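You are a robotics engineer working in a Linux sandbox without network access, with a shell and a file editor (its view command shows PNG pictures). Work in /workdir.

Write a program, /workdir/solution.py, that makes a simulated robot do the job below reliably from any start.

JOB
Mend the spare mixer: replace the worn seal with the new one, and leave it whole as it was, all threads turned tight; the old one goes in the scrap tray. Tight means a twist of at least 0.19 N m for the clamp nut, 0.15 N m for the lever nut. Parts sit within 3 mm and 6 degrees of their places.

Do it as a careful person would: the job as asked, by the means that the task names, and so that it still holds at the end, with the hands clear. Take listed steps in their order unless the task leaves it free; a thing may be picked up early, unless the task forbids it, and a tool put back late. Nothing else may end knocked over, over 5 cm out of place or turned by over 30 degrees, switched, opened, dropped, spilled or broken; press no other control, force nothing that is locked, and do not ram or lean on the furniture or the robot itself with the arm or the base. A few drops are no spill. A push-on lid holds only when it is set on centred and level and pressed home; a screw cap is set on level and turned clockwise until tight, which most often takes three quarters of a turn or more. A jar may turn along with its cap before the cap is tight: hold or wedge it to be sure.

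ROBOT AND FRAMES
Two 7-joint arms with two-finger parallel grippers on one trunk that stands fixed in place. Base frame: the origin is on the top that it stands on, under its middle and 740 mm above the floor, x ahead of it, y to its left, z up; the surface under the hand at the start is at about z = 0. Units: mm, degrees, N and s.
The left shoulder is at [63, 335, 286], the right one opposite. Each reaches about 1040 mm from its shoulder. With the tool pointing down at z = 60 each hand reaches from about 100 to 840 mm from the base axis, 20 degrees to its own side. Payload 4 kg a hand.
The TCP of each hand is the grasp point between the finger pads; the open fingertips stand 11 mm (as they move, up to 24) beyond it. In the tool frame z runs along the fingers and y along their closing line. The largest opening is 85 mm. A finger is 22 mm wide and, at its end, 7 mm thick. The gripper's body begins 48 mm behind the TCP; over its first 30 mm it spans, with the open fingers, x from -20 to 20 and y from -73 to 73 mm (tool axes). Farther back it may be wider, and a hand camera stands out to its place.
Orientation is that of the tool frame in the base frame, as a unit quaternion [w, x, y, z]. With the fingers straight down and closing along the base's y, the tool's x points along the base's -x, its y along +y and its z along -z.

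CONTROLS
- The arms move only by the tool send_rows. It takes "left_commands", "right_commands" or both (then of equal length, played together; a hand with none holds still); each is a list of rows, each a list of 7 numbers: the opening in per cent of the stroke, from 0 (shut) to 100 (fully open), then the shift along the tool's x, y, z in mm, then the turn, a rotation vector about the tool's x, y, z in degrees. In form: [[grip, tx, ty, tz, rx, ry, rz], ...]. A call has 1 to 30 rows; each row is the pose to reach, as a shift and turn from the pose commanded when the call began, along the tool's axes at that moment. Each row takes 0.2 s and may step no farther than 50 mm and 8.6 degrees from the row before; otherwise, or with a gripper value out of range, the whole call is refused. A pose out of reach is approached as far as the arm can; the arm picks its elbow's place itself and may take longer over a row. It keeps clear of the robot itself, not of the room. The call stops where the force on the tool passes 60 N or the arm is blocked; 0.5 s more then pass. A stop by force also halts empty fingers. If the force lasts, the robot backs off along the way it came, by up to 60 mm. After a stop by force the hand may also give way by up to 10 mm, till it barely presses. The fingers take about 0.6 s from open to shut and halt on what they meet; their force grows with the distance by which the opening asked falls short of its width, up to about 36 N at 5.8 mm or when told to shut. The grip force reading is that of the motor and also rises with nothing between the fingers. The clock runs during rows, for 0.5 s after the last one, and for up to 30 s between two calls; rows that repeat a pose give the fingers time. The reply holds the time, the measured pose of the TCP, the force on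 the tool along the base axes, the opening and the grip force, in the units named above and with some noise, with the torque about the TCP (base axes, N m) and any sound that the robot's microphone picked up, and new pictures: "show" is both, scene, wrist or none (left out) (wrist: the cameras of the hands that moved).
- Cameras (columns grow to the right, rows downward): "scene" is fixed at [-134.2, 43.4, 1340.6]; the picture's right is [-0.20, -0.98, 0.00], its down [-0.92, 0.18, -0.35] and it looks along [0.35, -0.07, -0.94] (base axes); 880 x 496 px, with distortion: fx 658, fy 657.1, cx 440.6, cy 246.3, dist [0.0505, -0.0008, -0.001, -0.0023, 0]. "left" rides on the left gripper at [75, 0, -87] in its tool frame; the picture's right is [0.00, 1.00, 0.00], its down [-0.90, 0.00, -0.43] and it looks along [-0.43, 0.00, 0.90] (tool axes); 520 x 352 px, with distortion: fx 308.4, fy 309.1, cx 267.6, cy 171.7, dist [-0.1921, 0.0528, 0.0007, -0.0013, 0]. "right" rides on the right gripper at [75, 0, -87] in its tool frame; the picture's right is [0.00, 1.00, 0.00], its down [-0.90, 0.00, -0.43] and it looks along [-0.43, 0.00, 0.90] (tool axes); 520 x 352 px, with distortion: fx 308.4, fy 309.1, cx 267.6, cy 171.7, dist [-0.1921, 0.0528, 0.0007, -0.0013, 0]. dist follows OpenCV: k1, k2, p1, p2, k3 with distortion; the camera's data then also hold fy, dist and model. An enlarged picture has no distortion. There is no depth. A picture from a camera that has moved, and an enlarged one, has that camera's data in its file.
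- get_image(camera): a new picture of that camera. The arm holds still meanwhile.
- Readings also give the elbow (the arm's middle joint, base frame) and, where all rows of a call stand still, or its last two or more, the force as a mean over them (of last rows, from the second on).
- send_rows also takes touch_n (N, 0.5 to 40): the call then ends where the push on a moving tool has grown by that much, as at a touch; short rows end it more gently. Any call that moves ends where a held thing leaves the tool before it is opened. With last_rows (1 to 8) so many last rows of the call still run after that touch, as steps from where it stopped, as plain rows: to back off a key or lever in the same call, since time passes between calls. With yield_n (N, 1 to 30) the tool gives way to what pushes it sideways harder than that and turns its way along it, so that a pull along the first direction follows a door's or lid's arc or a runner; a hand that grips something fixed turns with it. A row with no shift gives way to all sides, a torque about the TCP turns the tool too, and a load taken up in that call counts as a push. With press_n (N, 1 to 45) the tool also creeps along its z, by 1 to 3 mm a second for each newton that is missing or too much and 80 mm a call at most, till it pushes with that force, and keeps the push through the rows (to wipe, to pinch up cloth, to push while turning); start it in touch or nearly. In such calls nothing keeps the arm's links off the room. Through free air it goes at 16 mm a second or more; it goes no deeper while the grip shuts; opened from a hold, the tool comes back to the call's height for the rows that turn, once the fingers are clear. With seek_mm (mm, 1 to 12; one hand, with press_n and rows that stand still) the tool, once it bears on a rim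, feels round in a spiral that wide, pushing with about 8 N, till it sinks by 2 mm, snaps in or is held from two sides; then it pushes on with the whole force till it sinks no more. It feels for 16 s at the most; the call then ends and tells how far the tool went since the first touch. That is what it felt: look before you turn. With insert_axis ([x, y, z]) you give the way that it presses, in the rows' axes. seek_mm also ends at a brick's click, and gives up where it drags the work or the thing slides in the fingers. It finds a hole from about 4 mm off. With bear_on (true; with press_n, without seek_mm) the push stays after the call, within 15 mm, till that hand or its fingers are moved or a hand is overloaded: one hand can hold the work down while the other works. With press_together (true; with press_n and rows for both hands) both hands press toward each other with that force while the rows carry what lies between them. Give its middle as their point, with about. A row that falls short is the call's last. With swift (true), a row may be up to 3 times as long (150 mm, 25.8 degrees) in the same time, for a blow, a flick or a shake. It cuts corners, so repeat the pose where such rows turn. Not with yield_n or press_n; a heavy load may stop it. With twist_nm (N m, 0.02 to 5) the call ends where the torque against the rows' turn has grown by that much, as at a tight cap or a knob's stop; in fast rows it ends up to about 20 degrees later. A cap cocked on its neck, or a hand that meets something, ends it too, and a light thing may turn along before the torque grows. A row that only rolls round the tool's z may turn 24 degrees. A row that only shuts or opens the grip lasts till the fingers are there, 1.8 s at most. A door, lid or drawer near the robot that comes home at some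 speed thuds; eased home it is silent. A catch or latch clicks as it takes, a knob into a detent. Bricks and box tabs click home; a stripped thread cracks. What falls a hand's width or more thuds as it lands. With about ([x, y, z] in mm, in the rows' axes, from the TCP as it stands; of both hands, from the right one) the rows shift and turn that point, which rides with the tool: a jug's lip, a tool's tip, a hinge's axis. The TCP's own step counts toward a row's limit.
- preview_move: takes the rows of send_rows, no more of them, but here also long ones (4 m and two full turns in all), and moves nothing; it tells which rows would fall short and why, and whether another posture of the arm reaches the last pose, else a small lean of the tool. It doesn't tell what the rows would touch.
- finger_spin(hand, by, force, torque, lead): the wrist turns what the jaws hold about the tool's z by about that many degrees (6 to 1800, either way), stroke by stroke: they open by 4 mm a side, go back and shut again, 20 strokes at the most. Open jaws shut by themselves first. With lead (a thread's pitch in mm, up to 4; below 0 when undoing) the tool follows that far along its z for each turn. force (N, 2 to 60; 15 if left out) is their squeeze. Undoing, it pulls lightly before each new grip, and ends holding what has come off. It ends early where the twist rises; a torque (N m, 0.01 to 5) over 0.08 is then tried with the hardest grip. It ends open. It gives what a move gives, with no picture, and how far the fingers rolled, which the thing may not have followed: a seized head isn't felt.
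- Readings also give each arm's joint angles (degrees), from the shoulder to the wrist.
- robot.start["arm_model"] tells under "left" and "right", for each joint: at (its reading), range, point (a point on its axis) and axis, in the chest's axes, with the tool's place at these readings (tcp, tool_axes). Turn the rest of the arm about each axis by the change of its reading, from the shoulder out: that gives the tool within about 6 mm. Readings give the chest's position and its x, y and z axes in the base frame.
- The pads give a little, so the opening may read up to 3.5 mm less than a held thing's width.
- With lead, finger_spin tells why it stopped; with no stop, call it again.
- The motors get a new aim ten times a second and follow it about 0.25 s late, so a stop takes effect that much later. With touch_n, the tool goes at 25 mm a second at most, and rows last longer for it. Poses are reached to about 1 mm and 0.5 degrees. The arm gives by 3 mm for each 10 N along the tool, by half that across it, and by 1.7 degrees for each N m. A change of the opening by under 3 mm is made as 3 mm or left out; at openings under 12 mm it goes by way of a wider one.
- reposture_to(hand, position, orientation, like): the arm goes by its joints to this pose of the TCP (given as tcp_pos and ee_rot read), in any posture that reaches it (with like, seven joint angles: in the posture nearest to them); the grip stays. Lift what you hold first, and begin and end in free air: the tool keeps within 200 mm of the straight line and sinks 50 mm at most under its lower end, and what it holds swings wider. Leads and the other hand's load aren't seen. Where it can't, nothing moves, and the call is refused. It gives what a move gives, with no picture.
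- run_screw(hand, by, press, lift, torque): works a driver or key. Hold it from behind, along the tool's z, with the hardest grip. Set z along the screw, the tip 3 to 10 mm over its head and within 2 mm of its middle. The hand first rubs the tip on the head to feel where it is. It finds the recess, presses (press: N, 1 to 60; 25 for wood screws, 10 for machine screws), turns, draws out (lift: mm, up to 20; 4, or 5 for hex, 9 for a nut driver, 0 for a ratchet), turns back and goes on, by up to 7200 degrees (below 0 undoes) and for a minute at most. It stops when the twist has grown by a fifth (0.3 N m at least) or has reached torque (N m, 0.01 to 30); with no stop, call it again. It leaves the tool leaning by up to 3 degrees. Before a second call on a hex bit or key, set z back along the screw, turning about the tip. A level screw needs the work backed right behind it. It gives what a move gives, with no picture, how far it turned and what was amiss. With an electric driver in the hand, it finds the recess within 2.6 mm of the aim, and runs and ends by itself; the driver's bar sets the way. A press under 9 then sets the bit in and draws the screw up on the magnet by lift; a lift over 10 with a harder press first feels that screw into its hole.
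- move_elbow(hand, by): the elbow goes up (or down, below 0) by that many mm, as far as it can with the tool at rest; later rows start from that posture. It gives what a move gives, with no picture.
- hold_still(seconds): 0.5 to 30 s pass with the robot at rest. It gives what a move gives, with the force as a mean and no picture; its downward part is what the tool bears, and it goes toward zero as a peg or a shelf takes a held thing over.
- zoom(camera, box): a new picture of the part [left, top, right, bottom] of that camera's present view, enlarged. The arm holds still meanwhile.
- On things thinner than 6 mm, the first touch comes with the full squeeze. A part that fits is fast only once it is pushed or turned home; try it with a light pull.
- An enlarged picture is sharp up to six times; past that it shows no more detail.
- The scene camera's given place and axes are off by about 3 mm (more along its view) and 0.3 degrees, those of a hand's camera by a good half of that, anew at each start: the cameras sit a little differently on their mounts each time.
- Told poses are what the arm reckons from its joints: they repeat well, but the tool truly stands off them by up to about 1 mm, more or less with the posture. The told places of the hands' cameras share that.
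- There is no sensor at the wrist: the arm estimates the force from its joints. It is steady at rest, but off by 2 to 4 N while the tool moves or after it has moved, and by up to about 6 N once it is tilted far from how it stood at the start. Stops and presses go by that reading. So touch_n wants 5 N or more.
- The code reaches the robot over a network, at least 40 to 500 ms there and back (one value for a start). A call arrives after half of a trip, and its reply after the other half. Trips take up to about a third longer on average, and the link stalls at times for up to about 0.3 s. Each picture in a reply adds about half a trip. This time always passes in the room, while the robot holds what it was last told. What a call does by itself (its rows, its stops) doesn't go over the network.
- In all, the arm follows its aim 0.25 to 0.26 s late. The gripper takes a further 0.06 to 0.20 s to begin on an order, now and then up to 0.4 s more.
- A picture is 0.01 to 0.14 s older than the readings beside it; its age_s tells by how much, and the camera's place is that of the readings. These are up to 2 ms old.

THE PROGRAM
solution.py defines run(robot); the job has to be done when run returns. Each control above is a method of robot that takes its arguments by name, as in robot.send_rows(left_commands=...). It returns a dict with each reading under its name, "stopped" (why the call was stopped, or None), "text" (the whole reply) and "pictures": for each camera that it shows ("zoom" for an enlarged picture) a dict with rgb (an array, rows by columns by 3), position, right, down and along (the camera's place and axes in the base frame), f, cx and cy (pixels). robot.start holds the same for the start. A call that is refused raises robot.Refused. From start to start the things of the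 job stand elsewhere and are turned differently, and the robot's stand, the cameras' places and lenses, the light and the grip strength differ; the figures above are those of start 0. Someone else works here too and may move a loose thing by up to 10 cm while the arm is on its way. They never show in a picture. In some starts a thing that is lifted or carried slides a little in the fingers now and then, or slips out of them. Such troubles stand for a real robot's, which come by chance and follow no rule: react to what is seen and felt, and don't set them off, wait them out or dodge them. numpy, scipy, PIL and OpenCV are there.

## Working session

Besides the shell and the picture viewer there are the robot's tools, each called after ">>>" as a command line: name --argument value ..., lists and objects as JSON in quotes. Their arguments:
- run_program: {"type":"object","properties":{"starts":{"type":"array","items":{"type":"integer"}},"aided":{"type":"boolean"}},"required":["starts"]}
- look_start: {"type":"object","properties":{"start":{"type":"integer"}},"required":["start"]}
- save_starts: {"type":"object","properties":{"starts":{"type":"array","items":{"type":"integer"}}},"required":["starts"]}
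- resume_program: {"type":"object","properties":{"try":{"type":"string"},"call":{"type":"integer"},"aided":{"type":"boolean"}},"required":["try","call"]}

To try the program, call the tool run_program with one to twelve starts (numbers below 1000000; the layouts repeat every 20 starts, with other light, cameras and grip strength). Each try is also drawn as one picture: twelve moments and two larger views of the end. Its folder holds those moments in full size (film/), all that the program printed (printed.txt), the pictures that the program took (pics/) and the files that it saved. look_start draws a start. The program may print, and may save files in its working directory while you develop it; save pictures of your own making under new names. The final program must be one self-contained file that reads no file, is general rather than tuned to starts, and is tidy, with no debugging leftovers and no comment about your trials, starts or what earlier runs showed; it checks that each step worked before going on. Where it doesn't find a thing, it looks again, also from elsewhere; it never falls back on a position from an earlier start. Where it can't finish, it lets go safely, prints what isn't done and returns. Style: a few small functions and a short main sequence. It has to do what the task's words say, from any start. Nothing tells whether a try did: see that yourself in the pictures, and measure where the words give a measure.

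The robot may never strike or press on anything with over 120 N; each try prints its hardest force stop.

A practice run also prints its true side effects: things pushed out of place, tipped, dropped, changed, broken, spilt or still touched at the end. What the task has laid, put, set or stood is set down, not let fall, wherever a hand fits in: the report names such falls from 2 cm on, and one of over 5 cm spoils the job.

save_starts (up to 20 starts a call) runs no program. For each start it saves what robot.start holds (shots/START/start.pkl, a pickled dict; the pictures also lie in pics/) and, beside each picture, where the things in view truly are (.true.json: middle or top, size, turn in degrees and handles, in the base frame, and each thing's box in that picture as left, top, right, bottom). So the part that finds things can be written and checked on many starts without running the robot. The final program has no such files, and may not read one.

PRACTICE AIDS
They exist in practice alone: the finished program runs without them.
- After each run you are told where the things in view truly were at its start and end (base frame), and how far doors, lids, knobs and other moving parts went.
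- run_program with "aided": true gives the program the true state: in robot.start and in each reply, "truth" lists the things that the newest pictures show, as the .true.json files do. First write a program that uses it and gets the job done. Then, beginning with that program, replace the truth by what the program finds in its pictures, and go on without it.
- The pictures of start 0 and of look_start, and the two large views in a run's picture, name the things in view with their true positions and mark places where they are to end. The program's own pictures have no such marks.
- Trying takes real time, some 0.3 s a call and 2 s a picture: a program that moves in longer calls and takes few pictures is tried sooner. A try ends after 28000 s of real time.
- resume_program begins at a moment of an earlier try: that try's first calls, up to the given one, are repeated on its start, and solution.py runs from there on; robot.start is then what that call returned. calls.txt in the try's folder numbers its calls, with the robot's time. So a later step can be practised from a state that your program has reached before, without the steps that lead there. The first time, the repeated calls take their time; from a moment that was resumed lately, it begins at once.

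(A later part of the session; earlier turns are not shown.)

```bash
cd /workdir; sed -n 1,420p core.py
```

```text
"""Mends the mixer tap: strips it down to the worn seal, scraps that, fits the new one and rebuilds the tap.

Units are mm, degrees and N, in the base frame. A pose is (x, y, z of the foot, yaw, lean about x, lean about y).
A hand's heading is the direction in which its camera stands out.
"""
import copy
from contextlib import suppress
from dataclasses import dataclass, replace

import cv2
import numpy as np
from scipy.spatial.distance import cdist
from scipy.spatial.transform import Rotation

RNG = np.random.default_rng(0)
FLIP = np.diag([1.0, -1.0, -1.0])  # between the tool's axes and the hand's, whose z points up
UP = np.array([0.0, 0.0, 1.0])
OPEN = 85
LEANS = (-54, 35)  # between these the hand swings to stand a fallen part up
TABLE = np.stack(np.meshgrid(np.arange(0, 800, 5.0), np.arange(-500, 700, 5.0), [0.0], indexing="ij"), -1)[:, :, 0]


class Trouble(Exception):
    """A step did not work, and may be tried anew."""


class Lost(Exception):
    """A thing cannot be found from anywhere."""


# ---------------------------------------------------------------- geometry

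def wrap(angle, period=360):
    return (angle + period / 2) % period - period / 2


def unit(angle):
    return np.array([np.cos(np.radians(angle)), np.sin(np.radians(angle)), 0.0])


def bearing(vector):
    return np.degrees(np.arctan2(vector[1], vector[0]))


def apart(a, b):
    return np.hypot(a[0] - b[0], a[1] - b[1])


def turn(vector):
    return Rotation.from_rotvec(vector, degrees=True).as_matrix()


def axes_of(poses):
    return Rotation.from_euler("zxy", poses[..., 3:], degrees=True).as_matrix()


def fingertips(width):
    """How far the fingertips stand beyond the TCP at an opening."""
    return 57.15 * np.sqrt(1 - (width / 114.3 - 0.089) ** 2) - 32.6


# ---------------------------------------------------------------- the parts
# An outline holds points on a part's edges, the way each edge runs, the side from which it can be seen,
# and, for the contour of a round wall, the wall's radius along its axis.

def ring(radius, z, x=0, y=0, side=0, face=0):
    out = np.array([unit(a) for a in np.linspace(0, 360, int(18 + 2.5 * radius), endpoint=False)])
    return np.array([radius * out + [x, y, z], 0.2 * np.cross(out, UP), side * out + face * UP, 0 * out])


def line(a, b, count, side=(0, 0, 0), radius=0):
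    run = np.subtract(b, a)
    points, way = a + np.outer((np.arange(count) + 0.5) / count, run), run / np.linalg.norm(run)
    return np.array(np.broadcast_arrays(points, 0.2 * way, side, radius * way))


def join(*pieces):
    return np.concatenate(pieces, axis=1)


def polygon(sides, across, z, count):
    corners = [across / 2 / np.cos(np.pi / sides) * unit(90 + (k + 0.5) * 360 / sides) + z * UP
               for k in range(sides + 1)]
    return join(*(line(a, b, count) for a, b in zip(corners, corners[1:])))


def wall(radius, low, high):
    return join(*(line(low * UP, high * UP, int(6 + 0.6 * (high - low)), radius=r) for r in (radius, -radius)))


def drum(radius, low, high):
    return join(wall(radius, low, high), ring(radius, low, side=1, face=-1), ring(radius, high, side=1, face=1))


def hex_bar(across, low, high):
    """The half of a hexagonal bar that shows when it lies on a flat."""
    corners = [across / 3 ** 0.5 * unit(a) for a in (90, 150, 210, 270)]
    return join(*(line(a + low * UP, a + high * UP, 24) for a in corners),
                *(line(a + z * UP, b + z * UP, 10) for a, b in zip(corners, corners[1:]) for z in (low, high)))


def handle(root, tip):
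    """The two long edges of the lever's handle, at these heights."""
    return join(*(line((24, y, root), (80, y, tip), 20) for y in (-9.5, 9.5)))


def is_blue(r, g, b):
    return (b > 1.15 * r + 5) & (b > g)


def is_red(r, g, b):
    return (r > 2.2 * g) & (r > 2.2 * b) & (r > 40)


def is_pale(r, g, b):
    return g > 85


def is_dark(r, g, b):
    return (r < 105) & (g < 90) & ~is_blue(r, g, b)


@dataclass(eq=False)
class Part:
    name: str
    outline: np.ndarray
    width: float
    height: float
    tips: float = 0      # height of the fingertips over its foot when it is gripped
    seat: float = 0      # height of its foot on the mixer
    period: float = 0    # the turn after which it looks the same; 0 for a round part
    flats: float = 0     # the turn between two ways to grip it; 0 for any way
    pitch: float = 0
    turns: float = 0
    tight: float = 0     # the twist, in N m, to which a nut is turned
    tint: object = None  # a test for the colour of its middle
    other: tuple = ()    # another grip: its shift along the yaw, its turn, its width and the fingertips' height
    fallen: bool = False
    pivot: tuple = ()    # of a fallen part: the height of the point to hold it by, before and after a quarter turn
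    slant: float = 0     # of a flat part on its edge: how far to slant it so that it tips over when it is let go

    @property
    def grip(self):
        """Height of the TCP over its foot when it is gripped."""
        return self.tips + fingertips(self.width)

    @property
    def rest(self):
        """Height of its foot when it is set on the mixer and not yet screwed down."""
        return self.seat + self.pitch * self.turns


SEAL = join(ring(17.2, 7), ring(17.2, 0, side=1), ring(4, 7, x=8), ring(4, 7, x=-8),
            ring(2.6, 7, y=10.9), ring(2.6, 7, y=-10.9))
STEM = Part("stem", join(polygon(4, 8.6, 72, 8), *(edge for a in (45, 135, 225, 315) for edge in (
    line(6.2 * unit(a) + 55 * UP, 6.2 * unit(a) + 71 * UP, 8, unit(a)),
    line(6.3 * unit(a) + 54 * UP, 6.3 * unit(a + 90) + 54 * UP, 8, unit(a + 45))))), 9, 55, period=90)
LEVER_NUT = Part("lever nut", join(ring(11.9, 14.2), ring(11.9, 14.2), ring(12, 0.7, side=1)),
                 25, 15, tips=1.5, seat=167, pitch=1, turns=6.1, tight=0.22, tint=is_pale)
LEVER = Part("lever", join(ring(21, 19, side=-1), ring(21, 19, side=-1), ring(21, -0.5, side=1),
                           polygon(4, 9.4, 20, 10), handle(17, 26)),
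             42, 20, tips=3, seat=147, period=360, flats=360, other=(50, 0, 19, 12))
HANDLE = replace(LEVER, name="lever's handle", width=19, height=30, tips=15)
COVER = Part("cover", join(ring(27.3, 70), ring(11.7, 70), ring(27.5, 0, side=1)), 55, 70, tips=40, seat=76)
CLAMP_NUT = Part("clamp nut", join(polygon(6, 43.2, 63.5, 12), ring(11.2, 63.5), ring(22, 0.3, side=1)),
                 44, 64, tips=36, seat=78.5, period=60, flats=60, pitch=1.5, turns=3, tight=0.3)
RING = Part("thrust ring", join(ring(17.85, 8), ring(11.3, 8), ring(17.85, 0, side=1)), 36, 8, tips=2.5, seat=129)
CARTRIDGE = Part("cartridge", join(ring(17.5, 0, side=1), ring(17.5, 8.3, side=1), ring(17.5, 34.4),
                                   ring(16.6, 35.9, side=1), ring(10.4, 35.8, side=1), ring(10.4, 51.6, side=-1),
                                   ring(9, 53.8, side=1), STEM.outline), 35, 83, tips=15, seat=93, period=90)
WORN_SEAL = Part("worn seal", SEAL, 35, 7, tips=1, seat=86, period=180)
NEW_SEAL = Part("new seal", SEAL, 35, 7, tips=1, seat=86, period=180, tint=is_blue)
BOSS = Part("seal's seat", join(ring(17.8, 10), ring(25.9, 0.3), ring(3.5, 10, x=8), ring(3.5, 10, x=-8)),
            52, 25, seat=76, period=180)
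TRAY = Part("scrap tray", join(*(line((-52, y, 26), (52, y, 26), 24) for y in (-47, 47)),
                               *(line((x, -35, 26), (x, 35, 26), 18) for x in (-64.5, 64.5))),
            130, 4, period=180, tint=is_red)
MIXER_TOP = Part("mixer", join(ring(11.9, 14.2), ring(11.9, 14.2), ring(21, -1, side=-1), ring(27.3, -21, side=1)),
                 55, 15, seat=167)
UPPER = [LEVER_NUT, LEVER, COVER, CLAMP_NUT, RING, CARTRIDGE]  # what lies over the seal, from the top down
STAND_TOP, TRAY_FLOOR, TALLEST = 18, 4, 83


def lying(part, outline, hold, width=None, roll=0, **more):
    """A part on its side, its top end pointing along its yaw, placed by the point at `hold` from its foot."""
    radius = part.width / 2
    outline = outline @ turn(roll * UP) @ turn([0, -90, 0])
    outline[0] += [-hold, 0, radius]
    return Part(part.name, outline, width or part.width, part.width, tips=11 - radius / 5, period=360, flats=180,
                fallen=True, pivot=(radius, hold), **more)


def inverted(part, outline, hold, **more):
    """A part that stands on its head, with its outline as it then is."""
    radius = part.width / 2
    return Part(part.name, outline, part.width, part.height, tips=hold + 11 - 1.2 * radius, period=part.period,
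                flats=min(part.flats, 180), fallen=True, pivot=(hold, radius), **more)


def on_edge(part, tint, *more):
    """A flat part that stands upright or leans back from its yaw, placed by a point clear of what it leans on."""
    outline = join(drum(part.width / 2 - 0.15, 0, part.height), *more)
    outline[0] -= part.height / 2 * UP
    for lean, clear in ((90, 0), (72, 7), (54, 7)):
        middle = unit(lean)[:2] @ [part.height, part.width] / 2
        leaning = outline @ turn([0, -lean, 0])
        leaning[0] += [-clear, 0, middle]
        yield Part(part.name, leaning, part.width, 2 * middle, tips=middle - 4, period=360, flats=180, tint=tint,
                   fallen=True, slant=30, other=() if clear else (0, 90, part.height, middle - 4))


LEVER_ON_SIDE = [replace(lying(LEVER, join(drum(21, 0, 19.5), handle(14, 23), handle(19, 28)), 10, roll=roll),
                         height=height) for roll, height in ((82, 42), (-82, 42), (180, 109))]
FALLEN = {
    LEVER_NUT: [lying(LEVER_NUT, drum(12.3, 0.3, 14.7), 12.5, other=(-5, 90, 15, 8)),
                inverted(LEVER_NUT, join(drum(12, 0.7, 14.5), ring(3, 15)), 12.5, tint=is_dark)],
    LEVER: [*LEVER_ON_SIDE,
            inverted(LEVER, join(drum(21, 1, 21), polygon(4, 9.4, 21, 10), handle(9, 5),
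                                 line((88, -8, 5), (88, 8, 5), 48)), 17, other=(50, 0, 19, 2))],
    COVER: [lying(COVER, drum(27.5, 0, 70), 42, other=(-7, 90, 70, 30)),
            inverted(COVER, join(drum(27.4, 0, 70), ring(25.5, 70), ring(11.7, 3, side=-1)), 42)],
    CLAMP_NUT: [lying(CLAMP_NUT, join(wall(22, 0, 18), ring(22, 0, side=1, face=-1), hex_bar(43, 18, 63.5)), 38, 48,
                      other=(-6, 90, 64, 29)),
                inverted(CLAMP_NUT, join(ring(22, 64), ring(20.2, 64), ring(11.2, 7, side=-1), polygon(6, 44, 46, 6)),
                         38)],
    RING: [*on_edge(RING, is_dark, ring(11.3, 8, face=1))],
    CARTRIDGE: [lying(CARTRIDGE, join(drum(17.5, 0, 35), ring(17.5, 8.3, side=1), drum(10.4, 36, 53), wall(5, 54, 72)),
                      24, other=(-6, 90, 36, 29))],
    WORN_SEAL: [*on_edge(WORN_SEAL, is_dark)],
    NEW_SEAL: [*on_edge(NEW_SEAL, is_blue)],
}


def grips(shape, pose):
    """A part and its pose as they are, and told for its other grip, which only serves to bring it into the open."""
    yield shape, pose
    if shape.other:
        along, angle, width, tips = shape.other
        outline = shape.outline.copy()
        outline[0, :, 0] -= along
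        outline = outline @ turn(angle * UP)
        yield (replace(shape, outline=outline, width=width, tips=tips, flats=180, fallen=True, pivot=(), slant=0),
               pose + [*(along * axes_of(pose)[:, 0]), angle, 0, 0])


def squashed(seal, yaw, share):
    """A seal as it looks between the fingers."""
    across = unit(90 - yaw)
    return replace(seal, outline=seal.outline @ (np.eye(3) + (share - 1) * np.outer(across, across)))


def stroke(part):
    """How far the wrist turns a nut with one grip."""
    return 0 if not part.pitch else 180 if part.flats else 240


# ---------------------------------------------------------------- seeing

class View:
    """A picture with its camera, and for each direction a map of the distance to the next edge that runs that way."""
    WAYS, TRIALS = 12, 150000

    def __init__(self, picture, mount):
        self.rgb = picture["rgb"]
        self.gain = 128 / max(np.median(self.rgb[..., 1]), 20)
        self.lens = (picture["f"], picture.get("fy", picture["f"]), picture["cx"], picture["cy"],
                     picture.get("dist", [0] * 5))
        self.axes = np.array([picture["right"], picture["down"], picture["along"]], float).T
        self.eye = np.array(picture["position"], float) + mount
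        soft = cv2.GaussianBlur(np.log(self.rgb.astype(np.float32) + 70), (0, 0), 0.9) * 1000
        gx, gy = cv2.Sobel(soft, -1, 1, 0), cv2.Sobel(soft, -1, 0, 1)
        channel = np.hypot(gx, gy).argmax(2)[..., None]
        gx, gy = (np.take_along_axis(g, channel, 2)[..., 0] for g in (gx, gy))
        self.slope = np.hypot(gx, gy)
        low = max(45, 2.5 * np.median(self.slope))
        edges = cv2.Canny(gx.astype(np.int16), gy.astype(np.int16), low, 1.5 * low, L2gradient=True)
        _, label, stats, _ = cv2.connectedComponentsWithStats(edges)
        edges = (edges > 0) & (stats[label, cv2.CC_STAT_AREA] >= 12)
        way = np.degrees(np.arctan2(gx, -gy))
        sorts = (edges & (abs(wrap(way - 180 * k / self.WAYS, 180)) < 16) for k in range(self.WAYS))
        self.gaps = np.stack([cv2.distanceTransform(np.uint8(~sort), cv2.DIST_L2, 5) for sort in sorts])

    def within(self, origin, axes):
        """The same view, told in another frame."""
        other = copy.copy(self)
        other.eye, other.axes = (self.eye - origin) @ axes, axes.T @ self.axes
        return other

    def pixels(self, points):
        fx, fy, cx, cy, (k1, k2, p1, p2, k3) = self.lens
        seen = (points - self.eye) @ self.axes
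        x, y = (seen[..., i] / np.maximum(seen[..., 2], 1) for i in (0, 1))
        r2 = x * x + y * y
        if k1:
            bend = 1 + r2 * (k1 + r2 * (k2 + r2 * k3))
            x, y = (x * bend + 2 * p1 * x * y + p2 * (r2 + 2 * x * x),
                    y * bend + 2 * p2 * x * y + p1 * (r2 + 2 * y * y))
        u, v = cx + fx * x, cy + fy * y
        rows, columns = self.slope.shape
        return u, v, (u > 0) & (u < columns - 1) & (v > 0) & (v < rows - 1) & (r2 < 2)

    def sample(self, image, points):
        """The image's values where the points show, and whether they show."""
        u, v, inside = self.pixels(points)
        return image[np.rint(v * inside).astype(int), np.rint(u * inside).astype(int)], inside

    def match(self, outline, poses, slack):
        """For each pose, the share of the outline that lies within about `slack` mm of an edge."""
        points, ahead, side, bulge = outline[:, None] @ axes_of(poses).transpose(0, 2, 1)
        points += poses[:, None, :3]
        if outline[3].any():
            across = np.cross(bulge, self.eye - points)
            points += across * (np.linalg.norm(outline[3], axis=1) / (np.linalg.norm(across, axis=2) + 1e-9))[..., None]
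        u, v, inside = self.pixels(points)
        u2, v2, _ = self.pixels(points + ahead)
        way = np.rint(np.arctan2(v2 - v, u2 - u) * self.WAYS / np.pi).astype(int) % self.WAYS
        gap = self.gaps[way, np.rint(v * inside).astype(int), np.rint(u * inside).astype(int)]
        facing = np.einsum("pni,pni->pn", side, self.eye - points) >= 0
        pixel = np.linalg.norm(self.eye - poses[:, :3], axis=1)[:, None] / self.lens[0]
        hit = np.exp(-0.5 * gap ** 2 / (0.8 + (slack / pixel) ** 2))
        return (hit * inside * facing).sum(1) / np.maximum(facing.sum(1), 1)

    def refine(self, outline, pose, spread, low=-np.inf, high=np.inf):
        """Closes in on the best pose nearby, with an ever tighter cloud of trial poses."""
        cloud = np.diag(np.square(spread))
        for step in range(14):
            poses = np.clip(RNG.multivariate_normal(pose, cloud, 160), low, high)
            best = poses[np.argsort(-self.match(outline, poses, max(0.12, 0.8 * 0.7 ** step)))[:20]]
            cloud = 0.2 * cloud + 0.8 * (best - pose).T @ (best - pose) / len(best)
            pose = best.mean(0)
        return self.match(outline, pose[None], 0.25)[0], pose

    def tinted(self, part, places):
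        """Whether the part would show in this picture, with its colour at or near its middle."""
        if not part.tint:
            return self.pixels(places + part.height / 2 * UP)[2]
        near = (-0.2 * part.width, 0, 0.2 * part.width)
        samples = [self.sample(self.rgb, places + [x, y, part.height]) for x in near for y in near]
        return np.any([inside & part.tint(*colour.T * self.gain) for colour, inside in samples], 0)

    def find(self, part, guess, reach, tries=3):
        """The best fits of a part within `reach` of a guessed pose, as (score, pose), the best first."""
        steps = np.array([2.5, 2.5, 3, min(10, 250 / np.abs(part.outline[0, :, :2]).max()), 5, 5])
        low, high = np.subtract(guess, reach), np.add(guess, reach)
        reach = np.minimum(reach, [np.inf, np.inf, np.inf, part.period / 2, 90, 90])
        ticks = [g + s * np.arange(-(r // s), r // s + 1) for g, r, s in zip(guess, reach, steps)]
        places, angles = (np.stack(np.meshgrid(*three), -1).reshape(-1, 3) for three in (ticks[:3], ticks[3:]))
        places = places[self.tinted(part, places)]
        count = len(places) * len(angles)
        trials = np.arange(count) if count < self.TRIALS else RNG.integers(count, size=self.TRIALS)
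        coarse = max(1, count / self.TRIALS) ** 0.2
        poses = np.c_[places[trials // len(angles)], angles[trials % len(angles)]]
        sparse = part.outline[:, ::4 if len(poses) > 3000 else 1]
        chunks = np.array_split(poses, 1 + len(poses) // 2000)
        score = np.hstack([self.match(sparse, chunk, coarse) for chunk in chunks])
        fits = []
        while len(fits) < tries and score.any():
            pose = poses[score.argmax()]
            fits.append(self.refine(part.outline, pose, np.minimum(reach, 0.6 * coarse * steps), low, high))
            score[(abs(poses - pose) < 1.5 * steps).all(1)] = 0
        fits = [fit for fit in fits if self.tinted(part, fit[1][:3])]
        return sorted(fits, key=lambda fit: -fit[0]) or [(0, np.array(guess, float))]


class Stereo(View):
    """Several views of one place, judged together."""

    def __init__(self, views):
        self.views, self.tinted = views, views[0].tinted

    def match(self, outline, poses, slack):
        return np.mean([view.match(outline, poses, slack + 0.4) for view in self.views], 0)


def bare_table(views):
    """Places that some view shows as bare wood, and places along their borders."""
    near = (abs(TABLE[..., :2] - (230, 100)) < (130, 220)).all(2)
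    hues = [np.diff(np.log(cv2.blur(view.rgb, (3, 3)) + 5.0)) for view in views]
    samples = [view.sample(hue, TABLE) for view, hue in zip(views, hues)]
    usual = np.median(np.vstack([hue[inside & near] for hue, inside in samples]), 0)
    bare = np.zeros(TABLE.shape[:2], np.uint8)
    for view, hue in zip(views, hues):
        wood = (np.linalg.norm(hue - usual, axis=2) < 0.17) & (view.slope < max(150, 5 * np.median(view.slope)))
        shown, inside = view.sample(cv2.erode(np.uint8(wood), np.ones((3, 3))), TABLE)
        bare |= shown & inside
    bare = cv2.medianBlur(bare, 3)
    border = (cv2.dilate(bare, np.ones((3, 3))) > bare) & (np.indices(bare.shape).sum(0) % 2 == 0)
    return TABLE[::2, ::2][bare[::2, ::2] > 0], TABLE[border][:, :2]


def changes(before, after, known):
    """Where two views from one place show the table differently, known discs aside. The plainest come first."""
    old, new = (np.log(cv2.blur(view.rgb, (2, 2)) + np.float32(20)) for view in (before, after))
    new -= np.median(new - old, (0, 1))
    excess = np.maximum(new - cv2.dilate(old, np.ones((5, 5))), cv2.erode(old, np.ones((5, 5))) - new).max(2)
    contrast = np.multiply(*after.sample(cv2.blur(np.clip(excess - 0.1, 0, 0.3), (3, 3)), TABLE + 12 * UP))
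    for x, y, radius, top in known:
        for z in np.linspace(0, top, 8):
            scale = (after.eye[2] - 12) / (after.eye[2] - z)
            middle = after.eye[:2] + scale * ([x, y] - after.eye[:2])
            contrast[np.linalg.norm(TABLE[..., :2] - middle, axis=2) < scale * radius + 6] = 0
    contrast = cv2.GaussianBlur(contrast, (0, 0), 2.5)
    peaks = (contrast == cv2.dilate(contrast, np.ones((13, 13)))) & (contrast > 0.01)
    return TABLE[peaks][np.argsort(-contrast[peaks])]


# ---------------------------------------------------------------- moving

class Arm:
    """Steers one hand, or the part that it holds: `to` plans a stretch of the way and `run` drives what is planned."""

    def __init__(self, robot, side):
        self.robot, self.side, self.sign = robot, side, 1 if side == "left" else -1
        self.shoulder = np.add(robot.start["arm_model"][side]["point"][1], robot.start["chest position"])
        self.reply, self.width, self.snapped = robot.start, OPEN, False
        self.picture = robot.start["pictures"][side]
        self.start = self.measured()
        self.mount = np.zeros(3)  # how far the camera sits off its told place, in the hand's axes
        self.believe(*self.start, 0)
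        self.lean().let_go()
```

```bash
cd /workdir; sed -n 420,830p core.py
```

```text
        self.lean().let_go()

    def reading(self, name):
        return self.reply[f"{self.side}_{name}"]

    def measured(self):
        w, x, y, z = self.reading("ee_rot")
        return np.array(self.reading("tcp_pos"), float), Rotation.from_quat([x, y, z, w]).as_matrix() @ FLIP

    def believe(self, place, axes, near):
        """Takes this as the commanded pose. The heading counts on past a full turn, from `near`."""
        self.heading = near + wrap(bearing(axes[:, 0]) - near)
        lean = Rotation.from_matrix(turn(-self.heading * UP) @ axes).as_rotvec(degrees=True)
        self.path = [(self.width, place, self.heading, lean)]

    def halt(self):
        """Drops what is planned, and keeps the lean that the hand has."""
        self.path = self.path[:1]
        self.level = self.path[0][3]

    def let_go(self):
        self.offset, self.holding = np.zeros(3), False

    def hold(self, offset):
        """From now on places are those of a point of the held part, given in the hand's axes."""
        self.offset, self.holding = np.array(offset, float), True

    def lean(self, about_x=0, about_y=0):
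        """Sets the lean that the hand takes on over the next stretch."""
        self.level = np.array([about_x, about_y, 0.0])
        return self

    @property
    def place(self):
        place, axes = self.measured()
        return place + axes @ self.offset

    def easy(self, place):
        """The heading that leaves the wrist in the middle of its range."""
        return bearing(place[:2] - self.shoulder[:2])

    def nearest(self, xy, z):
        """The place next to a given one that the arm reaches at this height."""
        out, limit = xy[:2] - self.shoulder[:2], np.sqrt(720 ** 2 - (z + 310 - self.shoulder[2]) ** 2)
        return self.shoulder[:2] + out * min(1, limit / np.linalg.norm(out))

    def detour(self, xy):
        """The place halfway to another, moved out where that keeps the elbow from swinging over the shoulder."""
        ends = np.array([self.place[:2], xy[:2]]) - self.shoulder[:2]
        reach = min(360, *np.linalg.norm(ends, axis=1))
        return self.shoulder[:2] + ends.mean(0) * max(1, reach / np.linalg.norm(ends.mean(0)))

    def can_swing(self, places, heading):
        """Whether the wrist stays at a fair distance from the shoulder while the hand swings at these places."""
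        wrists = [places + 330 * turn(lean * unit(heading + 90)) @ UP for lean in (0, *LEANS)]
        return (abs(np.linalg.norm(wrists - self.shoulder, axis=2) - 510) < 175).all(0)

    def to(self, xy=None, z=None, heading=None, width=None, pace=35, roll=23):
        _, place, heading0, lean0 = self.path[-1]
        start = place + turn(heading0 * UP) @ turn(lean0) @ self.offset
        goal = np.array([*(start if xy is None else xy)[:2], start[2] if z is None else z])
        swing = 0 if heading is None else heading - heading0
        self.width = self.width if width is None else min(width, OPEN)
        if self.level.any() or np.linalg.norm(goal - start) > 0.015 * abs(swing):
            roll = min(roll, 7.4)  # only a pure roll may be fast
        count = int(np.ceil(max(1, np.linalg.norm(goal - start) / pace, abs(swing) / roll,
                                np.linalg.norm(self.level - lean0) / 4)))
        for share in np.arange(1, count + 1) / count:
            way, lean = heading0 + share * swing, lean0 + share * (self.level - lean0)
            place = start + share * (goal - start) - turn(way * UP) @ turn(lean) @ self.offset
            self.path.append((self.width, place, way, lean))
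        return self

    def send(self, rows, **how):
        """Sends rows and tells why they stopped."""
        self.reply = self.robot.send_rows(**{f"{self.side}_commands": rows}, show="none", **how)
        self.snapped |= "snap" in self.reply["text"].partition("heard:")[2].partition("\n")[0]
        if self.holding and "held thing" in (self.reply["stopped"] or ""):
            self.believe(*self.measured(), self.easy(self.place))
            self.let_go()
            raise Trouble("it slipped out of the fingers")
        return self.reply["stopped"]

    def run(self, **limits):
        """Drives the planned way. Tells whether a touch or a twist ended it early."""
        ahead, self.path = self.path[1:], self.path[:1]
        while ahead:
            _, origin, heading0, lean0 = self.path[0]
            tool = turn(heading0 * UP) @ turn(lean0) @ FLIP
            rolling = np.abs(np.diff([heading0] + [step[2] for step in ahead[:30]])).max() > 7.5
            rows = []
            while ahead and len(rows) < 30 and (rolling or abs(ahead[0][2] - heading0) < 175):
                width, place, heading, lean = ahead.pop(0)
                spin = Rotation.from_matrix(tool.T @ turn(heading * UP) @ turn(lean) @ FLIP).as_rotvec(degrees=True)
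                spin = (heading0 - heading) * UP if rolling else spin
                rows.append([float(v) for v in (100 * width / OPEN, *((place - origin) @ tool), *spin)])
            stopped = self.send(rows, **limits)
            if stopped or np.linalg.norm(self.measured()[0] - place) > 15:
                self.believe(*self.measured(), self.easy(place))
                if not (stopped and limits):
                    raise Trouble(f"the {self.side} arm did not get there: {stopped or 'it fell short'}")
                return True
            axes = tool @ turn(spin) @ FLIP
            far = np.linalg.norm(place - origin) > 10 or abs(heading - heading0) > 30
            if far and not limits and (self.width or self.holding):  # in free air, mend the drift of the summed steps
                seen, seen_axes = self.measured()
                place, axes = (place + seen) / 2, Rotation.from_matrix([axes, seen_axes]).mean().as_matrix()
            self.believe(place, axes, heading)
        return False

    def lower(self, xy, z, force=7):
        """Feels its way down to a height, or to what bears it before that. Gives the height that it has reached."""
        for _ in range(6):
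            before = self.place[2]
            if not self.to(xy, z, pace=5).run(touch_n=force) or before - self.place[2] < 1.5:
                break
        return self.place[2]

    def seek(self, reach):
        """Feels round for the hole under the held part and pushes the part in."""
        self.send([[0] * 7] * 8, press_n=10, seek_mm=reach)
        self.believe(*self.measured(), self.heading)

    def rise(self, z):
        """Goes straight up to a height, and only then rights the empty hand."""
        if self.place[2] < z - 3:
            self.to(z=z, pace=20)
        return self if self.holding else self.unlean()

    def unlean(self):
        if self.level.any():
            self.lean().to().run()
        return self

    @property
    def tangled(self):
        """Whether the elbow has swung over the shoulder or the wrist is bent the other way."""
        joints = self.reading("joint angles")
        return joints[1] < 0 or joints[5] < 10

    def straighten(self, place):
        """Goes by the joints to a place in free air, elbow up and wrist in the middle of its range."""
        if self.place[2] < 297:
            self.to(self.nearest(self.place, 300), 300, pace=20).run()
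        heading = self.easy(np.array(place))
        x, y, z, w = Rotation.from_matrix(turn(heading * UP) @ FLIP).as_quat()
        try:
            self.reply = self.robot.reposture_to(
                hand=self.side, position=[float(v) for v in place], orientation=[float(v) for v in (w, x, y, z)],
                like=[float(-self.sign * heading), 30, 0, 90, 0, 60, 0])
            self.believe(*self.measured(), heading)
        except self.robot.Refused:
            self.to(self.detour(place), place[2]).to(place, heading=heading).run()
        if not self.holding:
            self.lean()

    def look(self, point=None, half=45):
        """A picture from the hand's camera: all of it, or enlarged to `half` mm about a point."""
        place, axes = self.measured()
        if point is None:
            return View(self.robot.get_image(camera=self.side)["pictures"][self.side], axes @ self.mount)
        told = self.picture
        sight = self.start[0] + self.start[1] @ axes.T @ (point - place) - told["position"]
        x, y, depth = (sight @ told[name] for name in ("right", "down", "along"))
        rows, columns = told["rgb"].shape[:2]
        size = np.clip(half * told["f"] / depth, 30, rows / 2) * np.array([columns / rows, 1])
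        middle = np.clip(np.array([x, y]) * told["f"] / depth + [told["cx"], told["cy"]], size, [columns, rows] - size)
        box = [int(v) for v in (*(middle - size), *(middle + size))]
        return View(self.robot.zoom(camera=self.side, box=box)["pictures"]["zoom"], axes @ self.mount)


def hand_round(part):
    """Discs (x, y, radius, bottom) for the open hand round a part."""
    jaw = part.width / 2 + 8
    discs = [(0, side * y, radius, part.grip + z) for side in (1, -1)
             for y, radius, z in ((jaw + 3, 11, -fingertips(part.width)), (jaw + 18, 18, 15), (55, 22, 48))]
    return discs + [(0, 0, 45, part.grip + 48), (75, 0, 32, part.grip + 62)]


def footprint(part):
    """Discs (distance along its yaw, radius) for an upright part."""
    return [(0, part.width / 2 + 3)] + [(d, 12) for d in (30, 45, 60, 80) if part is LEVER]


def gaps(discs, places, heading, obstacles):
    """The gap between the obstacles (x, y, radius, top) and a hand made of discs, at each of the places."""
    least = np.full(len(places), np.inf)
    for x, y, radius, bottom in discs:
        centres = places + x * unit(heading) + y * unit(heading + 90)
        gap = cdist(centres[:, :2], obstacles[:, :2]) - obstacles[:, 2] - radius
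        gap[obstacles[:, 3] + 5 < centres[:, 2:] + bottom] = np.inf
        least = np.minimum(least, gap.min(1))
    return least


def worth(gap):
    """How good a gap is: more is better up to a point, and none at all is much worse."""
    return np.minimum(gap, 22) + 4 * np.minimum(gap - 3, 0)


# ---------------------------------------------------------------- the job

RESTS = {"left": (400, 450, 380), "right": (300, -620, 380)}
# Places and headings from which the left hand's camera takes in the table, and more for what it misses there.
LOOKOUTS = [(330, -130, 360, -60), (400, -50, 340, 60), (430, 100, 330, -45), (430, 300, 330, -45), None]
SPARE_LOOKOUTS = [(370, -210, 330, -60), (250, -30, 330, -60), (260, -220, 340, -70)]
# Discs (x, y, radius, bottom) for the room that the hand takes as it swings to stand a part up.
SWEEP = [(0, 0, 60, 0), (-30, 0, 72, 26), (-105, 0, 50, 45), (-165, 0, 55, 85), (-240, 0, 65, 125),
         (25, 0, 72, 45), (110, 0, 40, 14), (170, 0, 55, 190)]


class Job:
    def __init__(self, robot):
        self.robot = robot
        self.left, self.right = Arm(robot, "left"), Arm(robot, "right")
        self.arm = self.left
        self.axes = {}     # the mixer's axis, as each arm reckons it
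        self.spout = 0     # the direction of the spout and the lever
        self.stack = [BOSS, WORN_SEAL, *UPPER[::-1]]  # what is on the mixer
        self.loose = {}    # the poses of the things on the table
        self.stand = None  # the new seal's pose on its stand
        self.fallen = []   # the parts that have fallen at some time
        self.views = {}    # the views from the lookouts at the start
        self.bare = []     # the places where the table was bare at the start
        self.clutter = []  # discs (x, y, radius, top) for all else that is on the table
        self.held_yaw = 0  # the held part's yaw against the hand's heading
        self.sag = 0       # how far the held part can slide down and still hang in the fingers

    @property
    def axis(self):
        return self.axes[self.arm.side]

    @property
    def top(self):
        return max([part.seat + part.height for part in self.stack]
                   + [pose[2] + part.height for part, pose in self.loose.items()])

    @property
    def base(self):
        """The uppermost part on the mixer that sits without play."""
        return [part for part in self.stack if part not in (RING, LEVER)][-1]

    def seat(self, part):
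        return np.array([*self.axis, part.seat, self.spout, 0, 0])

    # -------- getting about

    def travel(self, xy, heading=None, over=0):
        """Goes over to a place, high enough to pass the mixer and all that lies on the table."""
        arm = self.arm
        z, width = (self.top + 10 + self.sag, 0) if arm.holding else (self.top + 35 + over, OPEN)
        xy = arm.nearest(np.minimum(xy[:2], [self.axis[0] + 220, np.inf]), z)  # short of the wall behind the mixer
        if arm.tangled:
            arm.straighten((*xy, 330) if 400 < apart(xy, arm.shoulder) < 600 else (*self.axis, 330))
        heading = arm.easy(xy) if heading is None else heading
        arm.rise(z)
        halfway = heading if abs(heading - arm.heading) > 60 else (heading + arm.heading) / 2
        if halfway == heading:
            arm.to(heading=heading)
        arm.to(arm.detour(xy), max(z, arm.place[2]), halfway, width).to(xy, z, heading).run()

    def use(self, arm):
        """Sends the other arm to its rest and brings this one in."""
        if arm is not self.arm:
            self.arm.straighten(RESTS[self.arm.side])
            arm.straighten((*self.axis, 330))
            self.axes.setdefault(arm.side, self.axis)
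            self.arm = arm
        if not arm.mount.any():
            self.calibrate(self.base)

    def arm_for(self, place):
        return min(self.left, self.right, key=lambda arm: max(225, abs(apart(place, arm.shoulder) - 475)))

    def obstacles(self, *without):
        """Discs (x, y, radius, top) for all that a hand has to stay clear of."""
        tray = self.loose[TRAY]
        discs = [(0, 0, 150, 1000), (*self.axis, 30, self.top), (*self.axis, 75, 45), (*self.stand[:2], 40, 12)]
        discs += [(*(self.axis + d * unit(self.spout)[:2]), 12, 180 if LEVER in self.stack and d < 90 else 80)
                  for d in range(40, 121, 20)]
        discs += [(x, y, 5, z) for x, y, z in tray[:3] + TRAY.outline[0] @ axes_of(tray).T]
        return np.array(discs + self.footprints(TRAY, *without) + self.clutter)

    def footprints(self, *without):
        """Discs for the loose parts."""
        return [(*(pose[:2] + d * unit(pose[3])[:2]), radius, pose[2] + part.height + 10)
                for part, pose in self.loose.items() if part not in without for d, radius in footprint(part)]

    # -------- finding things

    def overlook(self, lookout):
        """The left hand's view from a lookout; without one, the scene camera's while that hand is at its rest."""
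        x, y, z, heading = lookout or (*RESTS["left"], 0)
        self.left.straighten((x, y, z))
        self.left.to((x, y), z, heading, OPEN).run()
        return self.left.look() if lookout else View(self.robot.get_image(camera="scene")["pictures"]["scene"], 0)

    def survey(self):
        """Finds the mixer, the new seal, the tray and the bare table."""
        self.right.straighten(RESTS["right"])
        sought, found = {MIXER_TOP: MIXER_TOP.seat, NEW_SEAL: STAND_TOP, TRAY: 0}, {}
        for lookout in LOOKOUTS + SPARE_LOOKOUTS:
            if sought or lookout in LOOKOUTS:
                self.views[lookout] = view = self.overlook(lookout)
            for part in list(sought) if lookout else ():
                found[part] = self.spot(view, part, [350, 0, sought[part], 180, 0, 0], 350)
                if found[part] is not None:
                    del sought[part]
        if sought:
            raise Lost(f"the {next(iter(sought)).name} was not found")
        self.axes["left"] = found.pop(MIXER_TOP)[:2]
        self.calibrate(LEVER_NUT)
        self.spout = self.inspect(LEVER, 180)[3]
        self.loose, self.stand = found, found[NEW_SEAL]
        self.bare, borders = bare_table([view for lookout, view in self.views.items() if lookout])
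        known = self.obstacles()
        borders = borders[(cdist(borders, known[:, :2]) > known[:, 2] + 35).all(1)]
        self.clutter += [(x, y, -10, 280 if x > self.axis[0] + 120 else 150) for x, y in borders]

    def spot(self, view, part, guess, reach):
        """Seeks a part in a wide view and checks it in an enlarged one."""
        for score, pose in view.find(part, guess, [reach, reach, 0, 180, 0, 0], tries=8)[:3]:
            if score > 0.3 and part is not TRAY:
                score, pose = self.close_up(part, pose).find(part, pose, [5, 5, 0, 20, 0, 0])[0]
            if score > 0.45:
                return pose

    def close_up(self, part, pose):
        span = abs(part.outline[0, :, :2]).max() if part.fallen else 0
        return self.arm.look(pose[:3] + 0.7 * part.height * UP, max(32, 0.7 * part.height, 1.1 * part.width, span))

    def calibrate(self, part):
        """Looks at a part on the mixer from three sides, which gives the mixer's axis and the camera's true place."""
        arm, guess, sides, seen = self.arm, self.axis, [], []
        self.travel(guess)
        for swing in (-110, 0, 110):
            arm.to(guess, self.top + 43).to(heading=arm.easy(guess) + swing).run()
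            middle = np.array([*guess, part.seat + 0.7 * part.height])
            view = arm.look(middle, max(0.7 * part.width + 12, part.height / 2))
            score, pose = view.find(part, [*guess, part.seat, self.spout, 0, 0], [10, 10, 6, 30, 0, 0])[0]
            if score < 0.4:
                raise Trouble(f"the {part.name} is not where it seemed to be")
            sides.append(np.c_[np.eye(3, 2), -arm.measured()[1]])
            seen.append(pose[:3] - part.seat * UP)
        fit = np.linalg.lstsq(np.vstack(sides), np.hstack(seen), rcond=None)[0]
        self.axes[arm.side], arm.mount = fit[:2], arm.mount + fit[2:]

    def inspect(self, part, yaws=30):
        """The pose of a part on the mixer. Looks from other sides too, where it doesn't show."""
        arm, seat = self.arm, self.seat(part)
        for swing in (0, 50, -50):
            arm.rise(self.top + 40).to(seat, self.top + 40).to(heading=arm.easy(seat) + swing, width=OPEN).run()
            score, pose = self.close_up(part, seat).find(part, seat, [3, 3, 8, yaws, 0, 0])[0]
            if score > 0.35:
                return pose
        if part is self.stack[-1]:
            self.stack.pop()
        raise Trouble(f"the {part.name} is not seen on the mixer")

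    def locate(self, part):
        """Finds a thing on the table anew, from over its last known place or else from around that."""
        last = self.loose[part]
        for shift in [np.zeros(3)] + [70 * unit(a) for a in (0, 120, 240)]:
            heading = self.arm.easy(last)
            self.travel(last[:3] + 30 * unit(heading) + shift, heading)
            view = self.arm.look()
            for reach in (10, 130 if last[2] < 30 else 20):
                pose = self.spot(view, part, last, reach)
                if pose is not None:
                    pose[3] = last[3] + wrap(pose[3] - last[3], part.period or 360)
                    last[:] = pose
                    return last
        if part is not TRAY:
            del self.loose[part]
        raise Trouble(f"the {part.name} was not found again")

    def measure_hold(self, part):
        """Sees how the part sits in the fingers, and has the arm steer by its foot. Tells whether it was seen."""
        arm = self.arm
        guess = [0, 0, arm.offset[2], self.held_yaw, 0, 0]
        view = arm.look(arm.place + 0.6 * part.height * UP, max(0.7 * part.width + 4, 0.55 * part.height))
        view = view.within(*arm.measured())
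        soft = part.outline is SEAL
        shapes = [squashed(part, self.held_yaw, share) for share in (1, 0.97, 0.95, 0.93)] if soft else [part]
        for slide in (12, 26):
            reach = [0.7 * slide, 2.4, min(slide, part.height - 5), 10, 4.9 if soft else 0.4, slide + 3]
            fits = [(*view.find(shape, guess, reach)[0], shape) for shape in shapes]
            score, pose, shape = max(fits, key=lambda fit: fit[0])
            if score > 0.45:
                break
        if score < 0.35:
            return False
        if abs(pose[2] - guess[2]) < 2.5 and abs(pose[5]) < 2.5:  # it has not slid, so its height is known
            pose = view.find(shape, [*pose[:2], guess[2], *pose[3:5], 0], [3, 1, 0, 2, 1, 0])[0][1]
        arm.lean(*-pose[4:]).hold(pose[:3])
        self.held_yaw = view.find(STEM, pose, [2, 2, 0, 15, 0, 0])[0][1][3] if part is CARTRIDGE else pose[3]
        return True

    # -------- handling

    def close_on(self, part, foot, yaw):
        arm = self.arm
        arm.to(width=0).run()
        if abs(arm.reading("opening") - part.width + 1) > max(3.5, 0.11 * part.width):
            raise Trouble(f"the fingers did not get the {part.name}")
        place, axes = arm.measured()
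        self.held_yaw, self.sag = wrap(yaw - arm.heading), min(part.height - part.tips, 30)
        arm.hold((0, 0, (foot - place[2]) / axes[2, 2]))

    def release(self):
        arm = self.arm
```

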